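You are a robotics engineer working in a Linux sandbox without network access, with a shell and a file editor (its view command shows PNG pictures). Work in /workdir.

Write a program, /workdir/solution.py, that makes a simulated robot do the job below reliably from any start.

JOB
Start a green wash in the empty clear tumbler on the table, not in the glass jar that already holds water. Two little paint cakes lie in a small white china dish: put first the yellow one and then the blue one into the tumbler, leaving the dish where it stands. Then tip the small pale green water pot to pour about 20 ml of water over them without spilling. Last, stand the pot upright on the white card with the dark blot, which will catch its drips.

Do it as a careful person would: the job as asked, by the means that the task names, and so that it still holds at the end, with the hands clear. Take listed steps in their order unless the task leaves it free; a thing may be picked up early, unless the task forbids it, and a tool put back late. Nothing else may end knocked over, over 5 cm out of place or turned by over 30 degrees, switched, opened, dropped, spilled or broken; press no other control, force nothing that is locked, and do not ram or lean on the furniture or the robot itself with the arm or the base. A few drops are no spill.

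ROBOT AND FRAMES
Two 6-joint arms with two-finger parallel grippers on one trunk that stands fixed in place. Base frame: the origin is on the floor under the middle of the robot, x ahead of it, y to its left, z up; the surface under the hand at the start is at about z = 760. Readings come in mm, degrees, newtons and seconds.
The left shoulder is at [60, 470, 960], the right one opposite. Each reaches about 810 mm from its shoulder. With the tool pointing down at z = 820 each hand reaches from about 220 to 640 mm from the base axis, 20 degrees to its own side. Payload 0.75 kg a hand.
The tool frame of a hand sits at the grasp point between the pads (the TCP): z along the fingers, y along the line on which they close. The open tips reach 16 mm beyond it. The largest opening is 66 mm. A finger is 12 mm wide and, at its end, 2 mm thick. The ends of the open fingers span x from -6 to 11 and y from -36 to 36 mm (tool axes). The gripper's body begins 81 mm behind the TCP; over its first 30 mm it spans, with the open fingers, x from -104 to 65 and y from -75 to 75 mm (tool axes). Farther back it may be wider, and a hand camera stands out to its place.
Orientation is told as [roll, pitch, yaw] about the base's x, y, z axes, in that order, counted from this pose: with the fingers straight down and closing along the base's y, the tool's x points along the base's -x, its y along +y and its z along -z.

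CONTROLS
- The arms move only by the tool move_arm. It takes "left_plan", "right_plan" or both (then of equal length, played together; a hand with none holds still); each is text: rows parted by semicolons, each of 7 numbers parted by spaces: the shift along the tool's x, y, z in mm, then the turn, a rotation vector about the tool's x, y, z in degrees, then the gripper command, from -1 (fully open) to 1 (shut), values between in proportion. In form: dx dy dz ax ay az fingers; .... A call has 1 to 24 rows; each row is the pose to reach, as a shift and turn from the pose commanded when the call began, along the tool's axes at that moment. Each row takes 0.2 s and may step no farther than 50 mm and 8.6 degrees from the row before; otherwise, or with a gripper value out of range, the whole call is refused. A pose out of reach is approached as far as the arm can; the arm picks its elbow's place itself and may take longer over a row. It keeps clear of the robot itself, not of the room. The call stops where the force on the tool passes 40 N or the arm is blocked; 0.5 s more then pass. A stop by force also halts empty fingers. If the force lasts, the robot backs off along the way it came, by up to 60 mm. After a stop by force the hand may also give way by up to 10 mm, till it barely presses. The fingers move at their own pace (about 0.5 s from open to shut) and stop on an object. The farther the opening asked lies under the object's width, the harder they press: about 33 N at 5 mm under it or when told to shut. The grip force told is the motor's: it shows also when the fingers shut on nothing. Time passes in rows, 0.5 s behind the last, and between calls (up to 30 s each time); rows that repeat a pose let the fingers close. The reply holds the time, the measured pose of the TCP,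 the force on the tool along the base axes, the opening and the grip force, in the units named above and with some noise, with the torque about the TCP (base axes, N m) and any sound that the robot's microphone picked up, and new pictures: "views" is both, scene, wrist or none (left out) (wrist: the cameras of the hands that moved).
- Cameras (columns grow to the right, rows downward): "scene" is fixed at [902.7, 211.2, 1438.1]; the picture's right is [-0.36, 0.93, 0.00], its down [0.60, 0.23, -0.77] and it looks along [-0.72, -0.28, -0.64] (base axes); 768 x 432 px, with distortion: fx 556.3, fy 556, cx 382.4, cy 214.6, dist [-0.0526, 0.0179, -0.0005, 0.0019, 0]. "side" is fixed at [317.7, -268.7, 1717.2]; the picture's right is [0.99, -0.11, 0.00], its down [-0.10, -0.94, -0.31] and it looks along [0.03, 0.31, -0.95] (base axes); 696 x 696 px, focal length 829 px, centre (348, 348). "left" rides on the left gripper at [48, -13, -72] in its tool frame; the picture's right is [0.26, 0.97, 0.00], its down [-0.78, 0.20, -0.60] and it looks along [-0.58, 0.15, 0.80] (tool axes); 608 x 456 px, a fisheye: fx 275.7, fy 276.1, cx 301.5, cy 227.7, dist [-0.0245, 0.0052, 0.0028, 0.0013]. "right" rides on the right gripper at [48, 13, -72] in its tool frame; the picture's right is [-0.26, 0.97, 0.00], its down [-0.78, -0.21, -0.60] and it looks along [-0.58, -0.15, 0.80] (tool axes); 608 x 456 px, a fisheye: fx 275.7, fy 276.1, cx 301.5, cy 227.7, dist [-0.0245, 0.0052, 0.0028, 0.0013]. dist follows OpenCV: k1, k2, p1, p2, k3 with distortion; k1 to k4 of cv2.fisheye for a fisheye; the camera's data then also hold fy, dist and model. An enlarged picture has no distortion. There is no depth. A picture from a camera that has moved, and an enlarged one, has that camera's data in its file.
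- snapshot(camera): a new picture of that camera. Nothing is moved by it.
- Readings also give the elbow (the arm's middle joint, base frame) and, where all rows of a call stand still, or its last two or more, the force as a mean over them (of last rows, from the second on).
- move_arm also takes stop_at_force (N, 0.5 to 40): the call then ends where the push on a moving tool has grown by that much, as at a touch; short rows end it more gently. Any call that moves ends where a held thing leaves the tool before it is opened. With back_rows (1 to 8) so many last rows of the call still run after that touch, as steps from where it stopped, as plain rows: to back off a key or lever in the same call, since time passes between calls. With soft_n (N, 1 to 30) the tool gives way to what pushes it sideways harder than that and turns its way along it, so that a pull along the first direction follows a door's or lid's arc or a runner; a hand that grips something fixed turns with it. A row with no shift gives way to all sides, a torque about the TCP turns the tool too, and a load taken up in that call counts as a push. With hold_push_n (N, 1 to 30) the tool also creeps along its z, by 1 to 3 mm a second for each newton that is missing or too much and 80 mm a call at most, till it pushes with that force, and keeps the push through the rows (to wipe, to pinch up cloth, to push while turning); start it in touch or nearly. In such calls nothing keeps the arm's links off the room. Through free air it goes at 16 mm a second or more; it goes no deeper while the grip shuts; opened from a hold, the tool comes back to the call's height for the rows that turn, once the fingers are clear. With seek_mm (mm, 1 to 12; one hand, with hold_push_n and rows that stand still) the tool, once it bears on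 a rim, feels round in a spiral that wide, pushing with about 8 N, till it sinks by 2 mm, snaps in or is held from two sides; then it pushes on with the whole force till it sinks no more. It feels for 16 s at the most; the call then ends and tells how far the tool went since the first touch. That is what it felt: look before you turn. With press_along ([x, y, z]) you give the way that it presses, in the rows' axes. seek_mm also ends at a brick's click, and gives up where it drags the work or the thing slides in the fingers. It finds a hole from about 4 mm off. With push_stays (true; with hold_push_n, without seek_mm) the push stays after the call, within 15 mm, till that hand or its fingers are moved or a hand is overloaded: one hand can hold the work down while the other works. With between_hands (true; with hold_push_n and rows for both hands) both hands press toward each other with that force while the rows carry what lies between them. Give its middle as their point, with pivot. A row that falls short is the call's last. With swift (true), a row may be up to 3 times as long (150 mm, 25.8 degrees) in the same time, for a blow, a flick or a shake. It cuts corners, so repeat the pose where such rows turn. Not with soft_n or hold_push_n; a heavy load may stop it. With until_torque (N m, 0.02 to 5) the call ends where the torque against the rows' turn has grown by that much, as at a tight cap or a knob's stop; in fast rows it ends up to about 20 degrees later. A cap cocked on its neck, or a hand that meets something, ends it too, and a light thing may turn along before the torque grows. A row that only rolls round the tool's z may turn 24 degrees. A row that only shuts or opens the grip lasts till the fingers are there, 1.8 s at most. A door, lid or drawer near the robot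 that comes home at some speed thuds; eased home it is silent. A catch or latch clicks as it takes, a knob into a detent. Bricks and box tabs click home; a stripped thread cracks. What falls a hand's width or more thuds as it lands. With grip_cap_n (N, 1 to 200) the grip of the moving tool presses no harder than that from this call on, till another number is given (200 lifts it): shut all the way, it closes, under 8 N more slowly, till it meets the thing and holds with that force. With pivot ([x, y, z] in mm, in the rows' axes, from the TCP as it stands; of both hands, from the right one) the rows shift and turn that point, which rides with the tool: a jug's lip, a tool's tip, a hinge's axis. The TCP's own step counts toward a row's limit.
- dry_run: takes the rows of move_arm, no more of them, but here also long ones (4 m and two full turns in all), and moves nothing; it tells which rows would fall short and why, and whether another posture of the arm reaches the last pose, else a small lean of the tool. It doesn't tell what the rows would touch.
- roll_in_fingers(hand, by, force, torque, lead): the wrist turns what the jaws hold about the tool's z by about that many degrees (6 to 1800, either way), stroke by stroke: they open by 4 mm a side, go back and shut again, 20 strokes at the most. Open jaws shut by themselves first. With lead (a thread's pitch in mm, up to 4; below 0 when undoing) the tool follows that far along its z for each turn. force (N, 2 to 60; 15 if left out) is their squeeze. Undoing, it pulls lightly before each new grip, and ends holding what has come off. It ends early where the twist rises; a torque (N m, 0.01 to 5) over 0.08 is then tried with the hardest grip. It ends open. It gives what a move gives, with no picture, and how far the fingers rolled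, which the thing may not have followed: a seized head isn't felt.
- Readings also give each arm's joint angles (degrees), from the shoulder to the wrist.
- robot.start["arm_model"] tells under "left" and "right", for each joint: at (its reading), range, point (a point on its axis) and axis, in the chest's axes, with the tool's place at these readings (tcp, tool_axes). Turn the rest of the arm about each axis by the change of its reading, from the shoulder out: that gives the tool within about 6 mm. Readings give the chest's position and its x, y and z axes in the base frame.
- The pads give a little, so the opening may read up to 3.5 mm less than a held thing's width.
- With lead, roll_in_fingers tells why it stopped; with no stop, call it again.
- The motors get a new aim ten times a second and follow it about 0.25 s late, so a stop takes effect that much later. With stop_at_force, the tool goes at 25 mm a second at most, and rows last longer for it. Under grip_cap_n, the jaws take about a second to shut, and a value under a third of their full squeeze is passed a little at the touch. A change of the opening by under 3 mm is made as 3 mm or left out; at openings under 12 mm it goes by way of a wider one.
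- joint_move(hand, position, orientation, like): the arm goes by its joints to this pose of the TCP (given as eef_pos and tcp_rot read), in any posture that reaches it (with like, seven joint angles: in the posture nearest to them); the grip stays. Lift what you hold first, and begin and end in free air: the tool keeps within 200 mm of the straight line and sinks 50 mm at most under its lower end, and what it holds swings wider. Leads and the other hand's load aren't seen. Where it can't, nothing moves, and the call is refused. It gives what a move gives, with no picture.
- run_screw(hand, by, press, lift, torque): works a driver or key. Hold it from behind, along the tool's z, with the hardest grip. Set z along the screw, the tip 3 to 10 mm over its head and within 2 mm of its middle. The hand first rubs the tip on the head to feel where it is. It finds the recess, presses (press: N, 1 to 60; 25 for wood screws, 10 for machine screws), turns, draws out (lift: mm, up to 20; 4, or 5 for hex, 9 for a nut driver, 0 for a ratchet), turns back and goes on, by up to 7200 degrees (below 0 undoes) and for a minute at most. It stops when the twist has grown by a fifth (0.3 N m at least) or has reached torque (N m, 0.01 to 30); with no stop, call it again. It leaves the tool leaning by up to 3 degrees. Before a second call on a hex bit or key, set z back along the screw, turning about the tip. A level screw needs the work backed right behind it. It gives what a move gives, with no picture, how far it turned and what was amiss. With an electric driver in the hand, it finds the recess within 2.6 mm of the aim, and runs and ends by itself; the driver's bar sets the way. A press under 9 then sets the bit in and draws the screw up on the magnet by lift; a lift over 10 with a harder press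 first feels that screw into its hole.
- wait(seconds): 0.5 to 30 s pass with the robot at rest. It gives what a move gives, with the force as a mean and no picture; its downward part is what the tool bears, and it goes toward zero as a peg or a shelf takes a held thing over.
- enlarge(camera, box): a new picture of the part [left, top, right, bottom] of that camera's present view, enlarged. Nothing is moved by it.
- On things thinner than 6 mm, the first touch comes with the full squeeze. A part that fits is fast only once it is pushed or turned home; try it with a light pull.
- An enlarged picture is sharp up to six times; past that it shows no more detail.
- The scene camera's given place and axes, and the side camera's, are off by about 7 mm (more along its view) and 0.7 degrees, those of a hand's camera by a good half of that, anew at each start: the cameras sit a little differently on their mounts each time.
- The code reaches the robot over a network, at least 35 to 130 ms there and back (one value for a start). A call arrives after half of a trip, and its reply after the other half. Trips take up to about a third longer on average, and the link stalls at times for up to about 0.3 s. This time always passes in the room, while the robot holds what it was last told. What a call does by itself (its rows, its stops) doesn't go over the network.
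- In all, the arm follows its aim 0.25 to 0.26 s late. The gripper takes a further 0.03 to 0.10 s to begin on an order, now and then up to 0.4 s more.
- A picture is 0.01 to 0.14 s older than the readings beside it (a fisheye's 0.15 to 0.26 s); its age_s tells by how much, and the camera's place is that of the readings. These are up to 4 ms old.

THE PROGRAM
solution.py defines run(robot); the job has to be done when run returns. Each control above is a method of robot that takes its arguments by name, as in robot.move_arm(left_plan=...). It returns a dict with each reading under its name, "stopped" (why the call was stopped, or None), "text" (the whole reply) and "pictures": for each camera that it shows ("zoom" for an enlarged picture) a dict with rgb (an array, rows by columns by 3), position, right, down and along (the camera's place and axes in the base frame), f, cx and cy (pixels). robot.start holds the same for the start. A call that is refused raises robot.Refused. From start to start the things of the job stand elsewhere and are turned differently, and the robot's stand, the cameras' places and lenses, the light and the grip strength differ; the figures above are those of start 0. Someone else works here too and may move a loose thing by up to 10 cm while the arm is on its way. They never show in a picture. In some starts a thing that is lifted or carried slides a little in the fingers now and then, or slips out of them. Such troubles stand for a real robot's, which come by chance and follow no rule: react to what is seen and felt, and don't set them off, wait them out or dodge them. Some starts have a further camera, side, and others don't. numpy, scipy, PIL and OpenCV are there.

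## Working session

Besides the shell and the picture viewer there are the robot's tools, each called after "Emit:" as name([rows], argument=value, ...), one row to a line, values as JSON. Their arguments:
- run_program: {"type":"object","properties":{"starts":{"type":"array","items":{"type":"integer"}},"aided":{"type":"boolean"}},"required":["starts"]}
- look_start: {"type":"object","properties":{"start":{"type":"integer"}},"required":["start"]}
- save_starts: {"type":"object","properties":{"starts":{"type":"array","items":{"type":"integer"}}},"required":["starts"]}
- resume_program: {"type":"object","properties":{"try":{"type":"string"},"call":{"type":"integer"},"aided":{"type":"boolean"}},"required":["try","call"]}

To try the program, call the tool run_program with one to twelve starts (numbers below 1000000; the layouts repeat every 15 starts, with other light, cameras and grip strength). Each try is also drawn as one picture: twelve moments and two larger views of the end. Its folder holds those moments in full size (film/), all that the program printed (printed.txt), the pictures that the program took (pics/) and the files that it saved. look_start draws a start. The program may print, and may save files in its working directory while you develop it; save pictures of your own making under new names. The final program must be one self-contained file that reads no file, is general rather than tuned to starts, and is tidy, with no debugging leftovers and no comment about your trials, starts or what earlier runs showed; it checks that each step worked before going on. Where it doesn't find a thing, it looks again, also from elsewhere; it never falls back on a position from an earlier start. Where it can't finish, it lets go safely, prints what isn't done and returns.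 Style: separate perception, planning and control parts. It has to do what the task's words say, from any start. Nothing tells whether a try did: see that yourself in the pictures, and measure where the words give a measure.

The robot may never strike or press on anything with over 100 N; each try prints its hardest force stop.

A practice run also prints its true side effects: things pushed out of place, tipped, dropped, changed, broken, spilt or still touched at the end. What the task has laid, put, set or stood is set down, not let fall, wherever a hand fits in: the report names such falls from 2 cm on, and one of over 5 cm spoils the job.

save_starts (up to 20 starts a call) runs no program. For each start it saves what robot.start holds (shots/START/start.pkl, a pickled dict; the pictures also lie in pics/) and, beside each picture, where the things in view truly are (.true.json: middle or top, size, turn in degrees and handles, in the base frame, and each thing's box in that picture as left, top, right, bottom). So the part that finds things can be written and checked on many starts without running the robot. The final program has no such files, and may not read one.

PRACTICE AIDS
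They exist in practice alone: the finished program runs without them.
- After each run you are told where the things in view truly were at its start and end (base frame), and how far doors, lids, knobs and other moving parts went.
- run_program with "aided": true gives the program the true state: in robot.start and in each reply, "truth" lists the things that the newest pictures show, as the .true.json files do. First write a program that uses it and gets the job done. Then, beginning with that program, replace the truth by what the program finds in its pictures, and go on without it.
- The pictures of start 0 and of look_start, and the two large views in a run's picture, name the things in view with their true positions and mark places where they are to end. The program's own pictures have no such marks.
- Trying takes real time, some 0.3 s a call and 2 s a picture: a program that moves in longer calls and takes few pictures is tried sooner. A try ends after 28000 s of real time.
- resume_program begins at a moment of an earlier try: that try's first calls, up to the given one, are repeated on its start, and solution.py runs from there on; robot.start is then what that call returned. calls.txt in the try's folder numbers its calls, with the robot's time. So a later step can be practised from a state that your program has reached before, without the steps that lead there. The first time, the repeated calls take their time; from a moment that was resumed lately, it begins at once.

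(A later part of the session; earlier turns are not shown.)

View /workdir/v/z153.png

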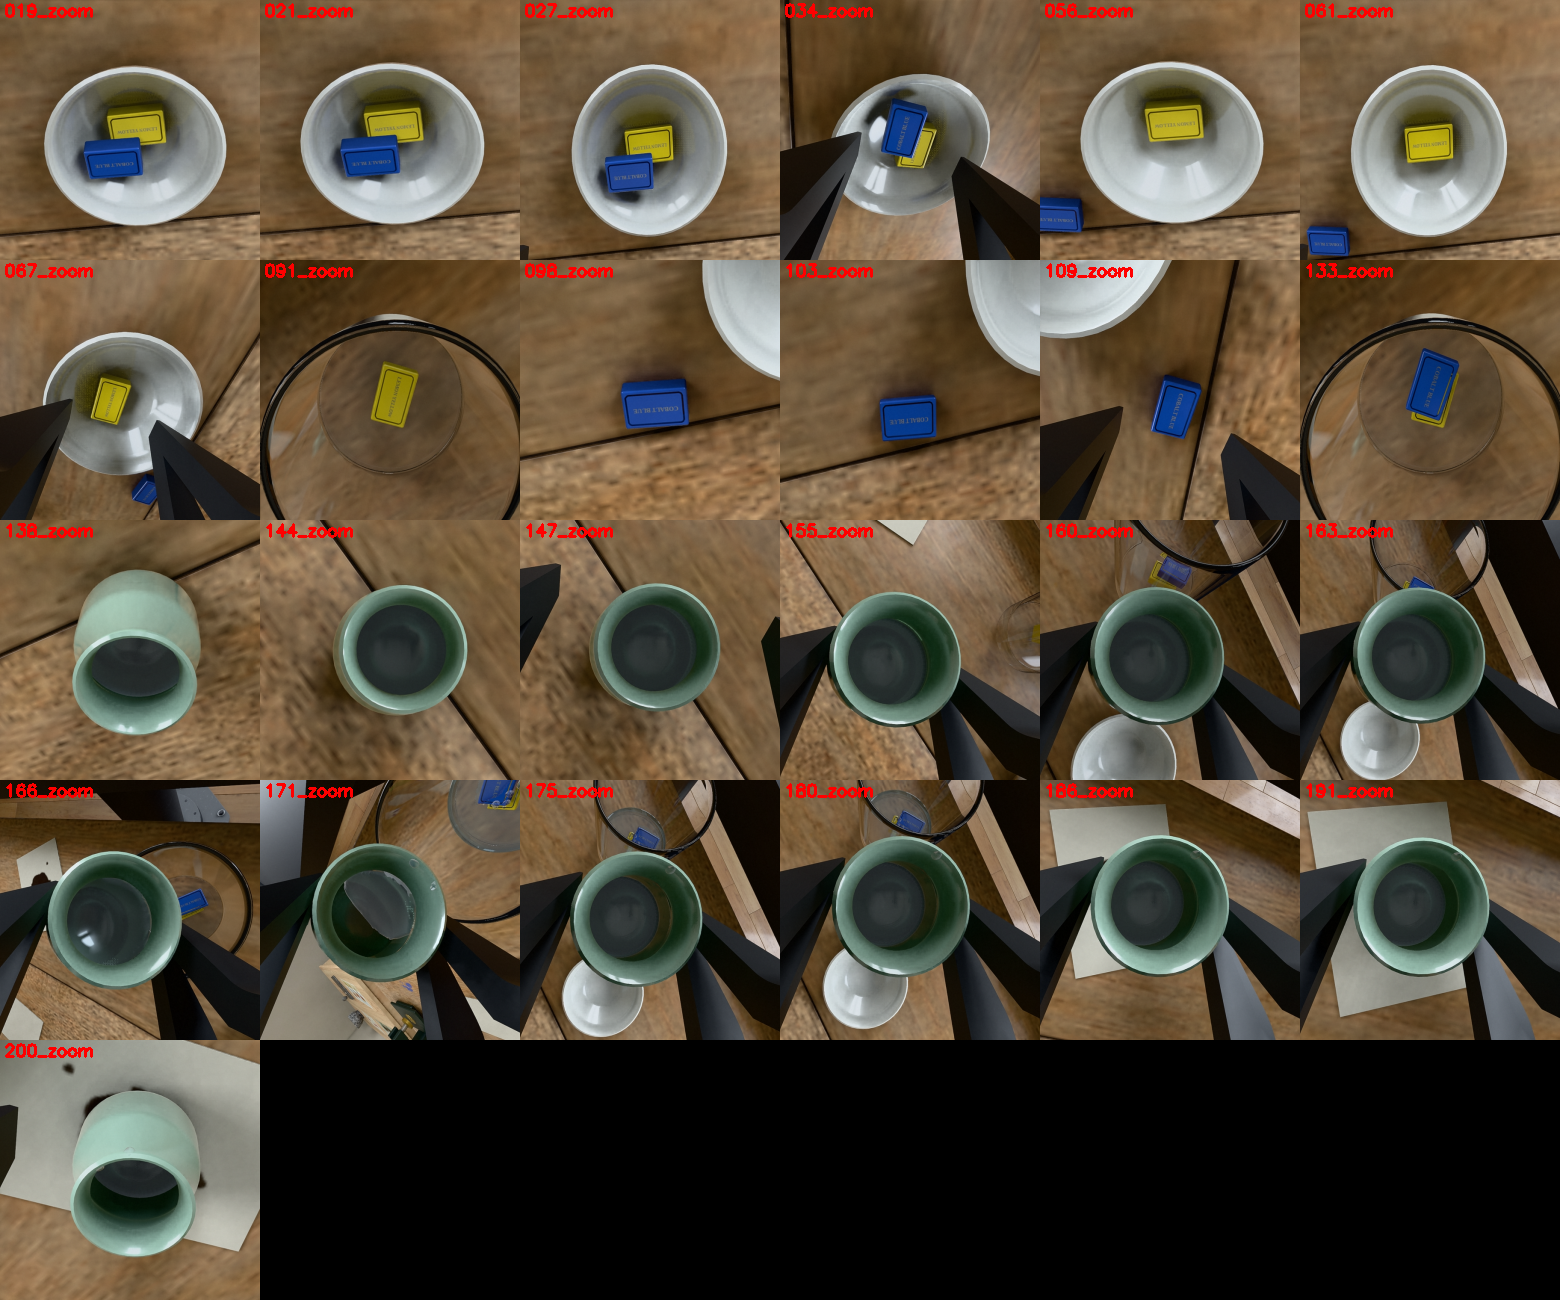

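View /workdir/v/z154.png

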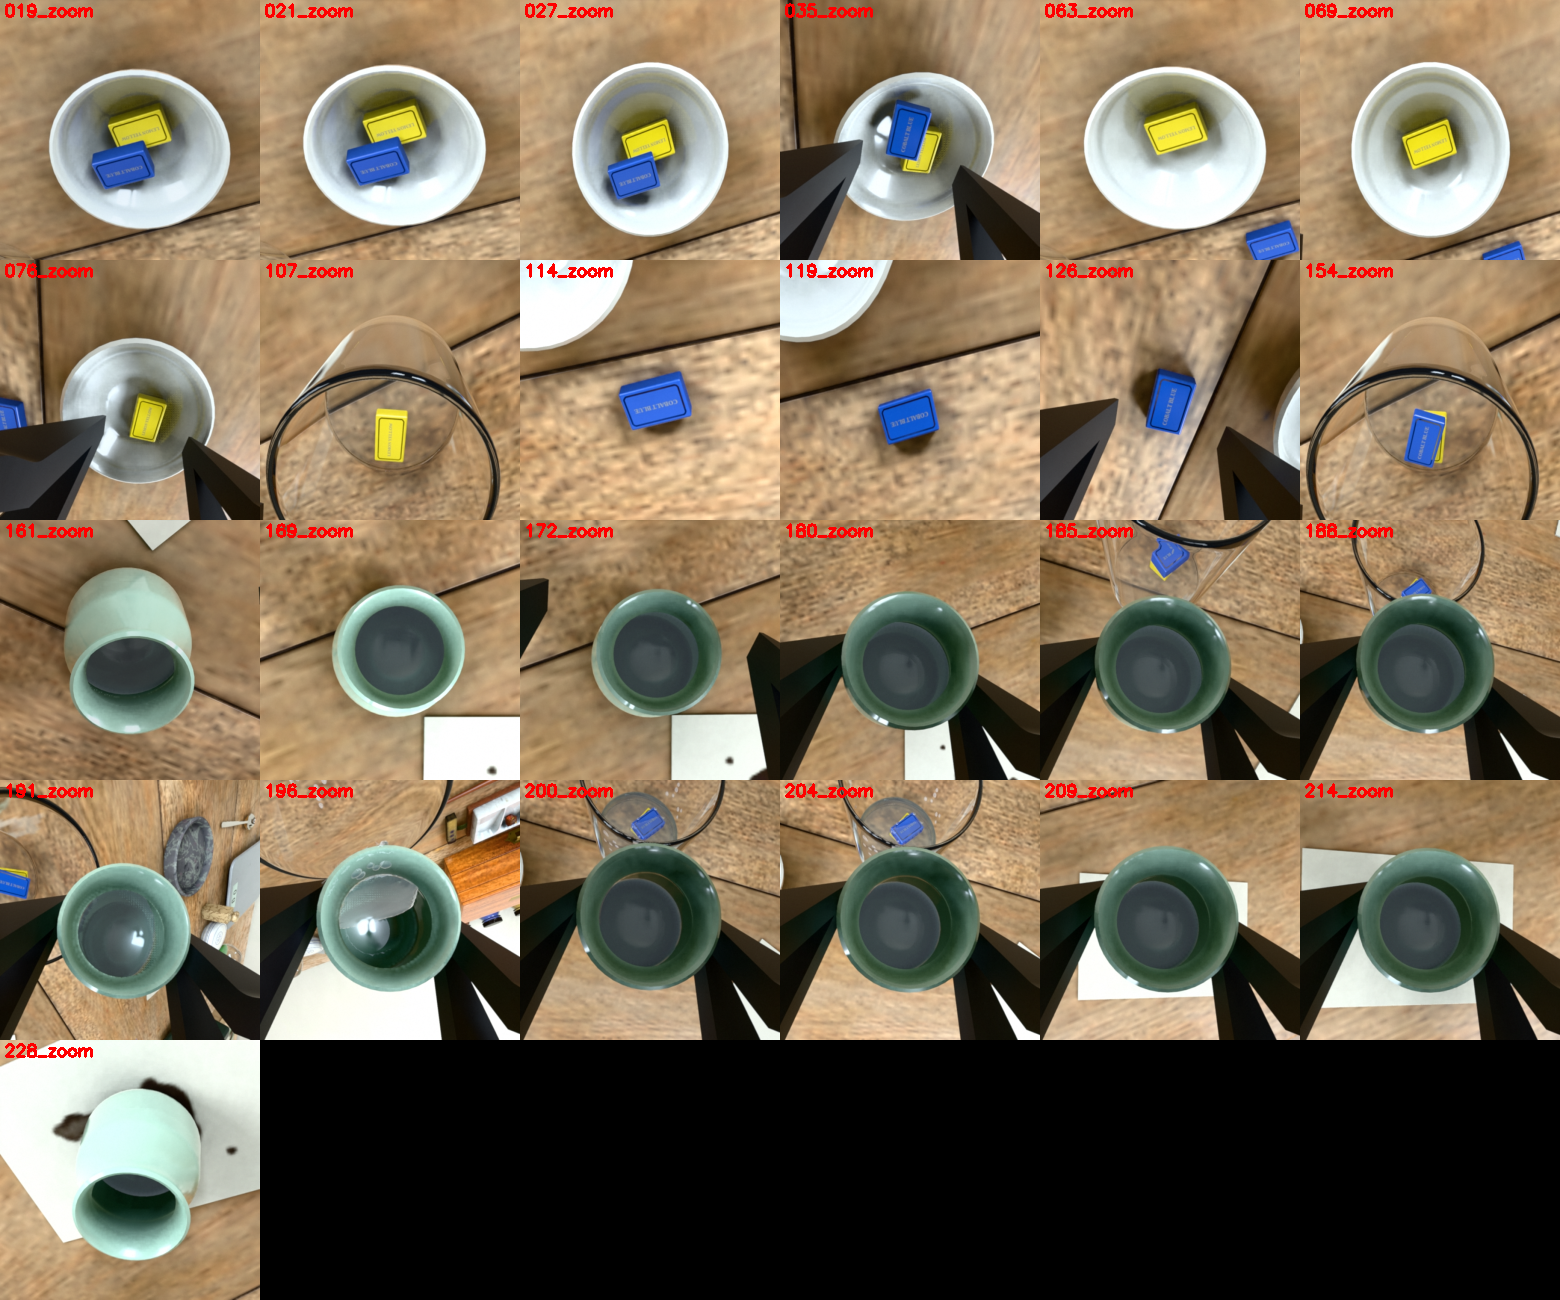

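View /workdir/v/z149.png

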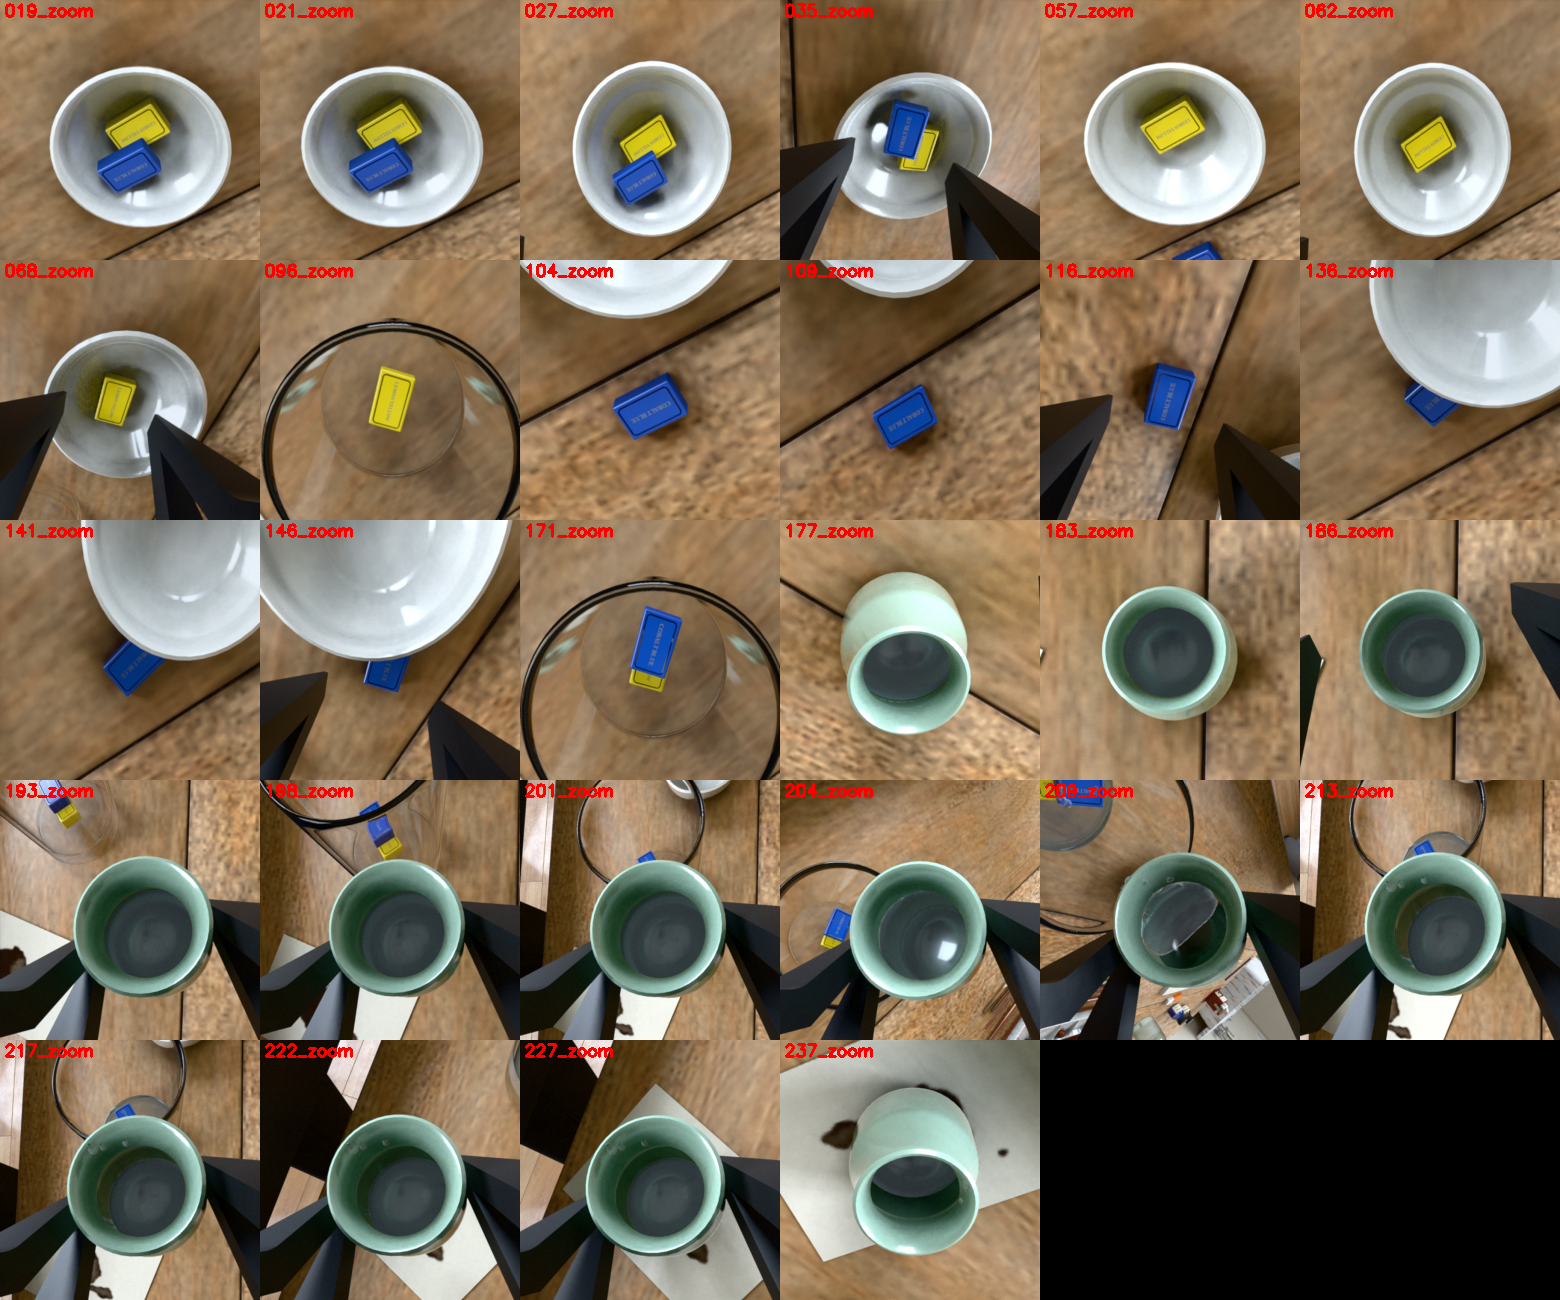

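```bash
cd /workdir; md5sum solution.py runs/055_start*/solution.py runs/056_start*/solution.py | awk '{print $1}' | sort | uniq -c; for d in runs/055_start* runs/056_start*; do echo "$d: $(tr '\n' '|' < $d/printed.txt)"; done
```

```text
     16 2aaa2a911cc1fb33a16a871decdfc349
runs/055_start143: Trying again: the pot has slid too far in the fingers.|Done: both cakes and about 21 ml of water are in the tumbler, and the pot is on the card.|
runs/055_start144: Done: both cakes and about 20 ml of water are in the tumbler, and the pot is on the card.|
runs/055_start145: Done: both cakes and about 19 ml of water are in the tumbler, and the pot is on the card.|
runs/055_start146: Done: both cakes and about 20 ml of water are in the tumbler, and the pot is on the card.|
runs/055_start147: Done: both cakes and about 20 ml of water are in the tumbler, and the pot is on the card.|
runs/055_start148: Done: both cakes and about 20 ml of water are in the tumbler, and the pot is on the card.|
runs/055_start149: Trying again: the left arm was stopped: stopped in row 7 (left hand): the held thing left the tool; the commanded pose is now the measured one.|Done: both cakes and about 21 ml of water are in the tumbler, and the pot is on the card.|
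runs/055_start150: Done: both cakes and about 20 ml of water are in the tumbler, and the pot is on the card.|
runs/055_start151: Done: both cakes and about 20 ml of water are in the tumbler, and the pot is on the card.|
runs/055_start152: Done: both cakes and about 21 ml of water are in the tumbler, and the pot is on the card.|
runs/055_start153: Done: both cakes and about 21 ml of water are in the tumbler, and the pot is on the card.|
runs/055_start154: Done: both cakes and about 20 ml of water are in the tumbler, and the pot is on the card.|
runs/056_start155: Done: both cakes and about 19 ml of water are in the tumbler, and the pot is on the card.|
runs/056_start156: Done: both cakes and about 21 ml of water are in the tumbler, and the pot is on the card.|
runs/056_start157: Done: both cakes and about 19 ml of water are in the tumbler, and the pot is on the card.|
```

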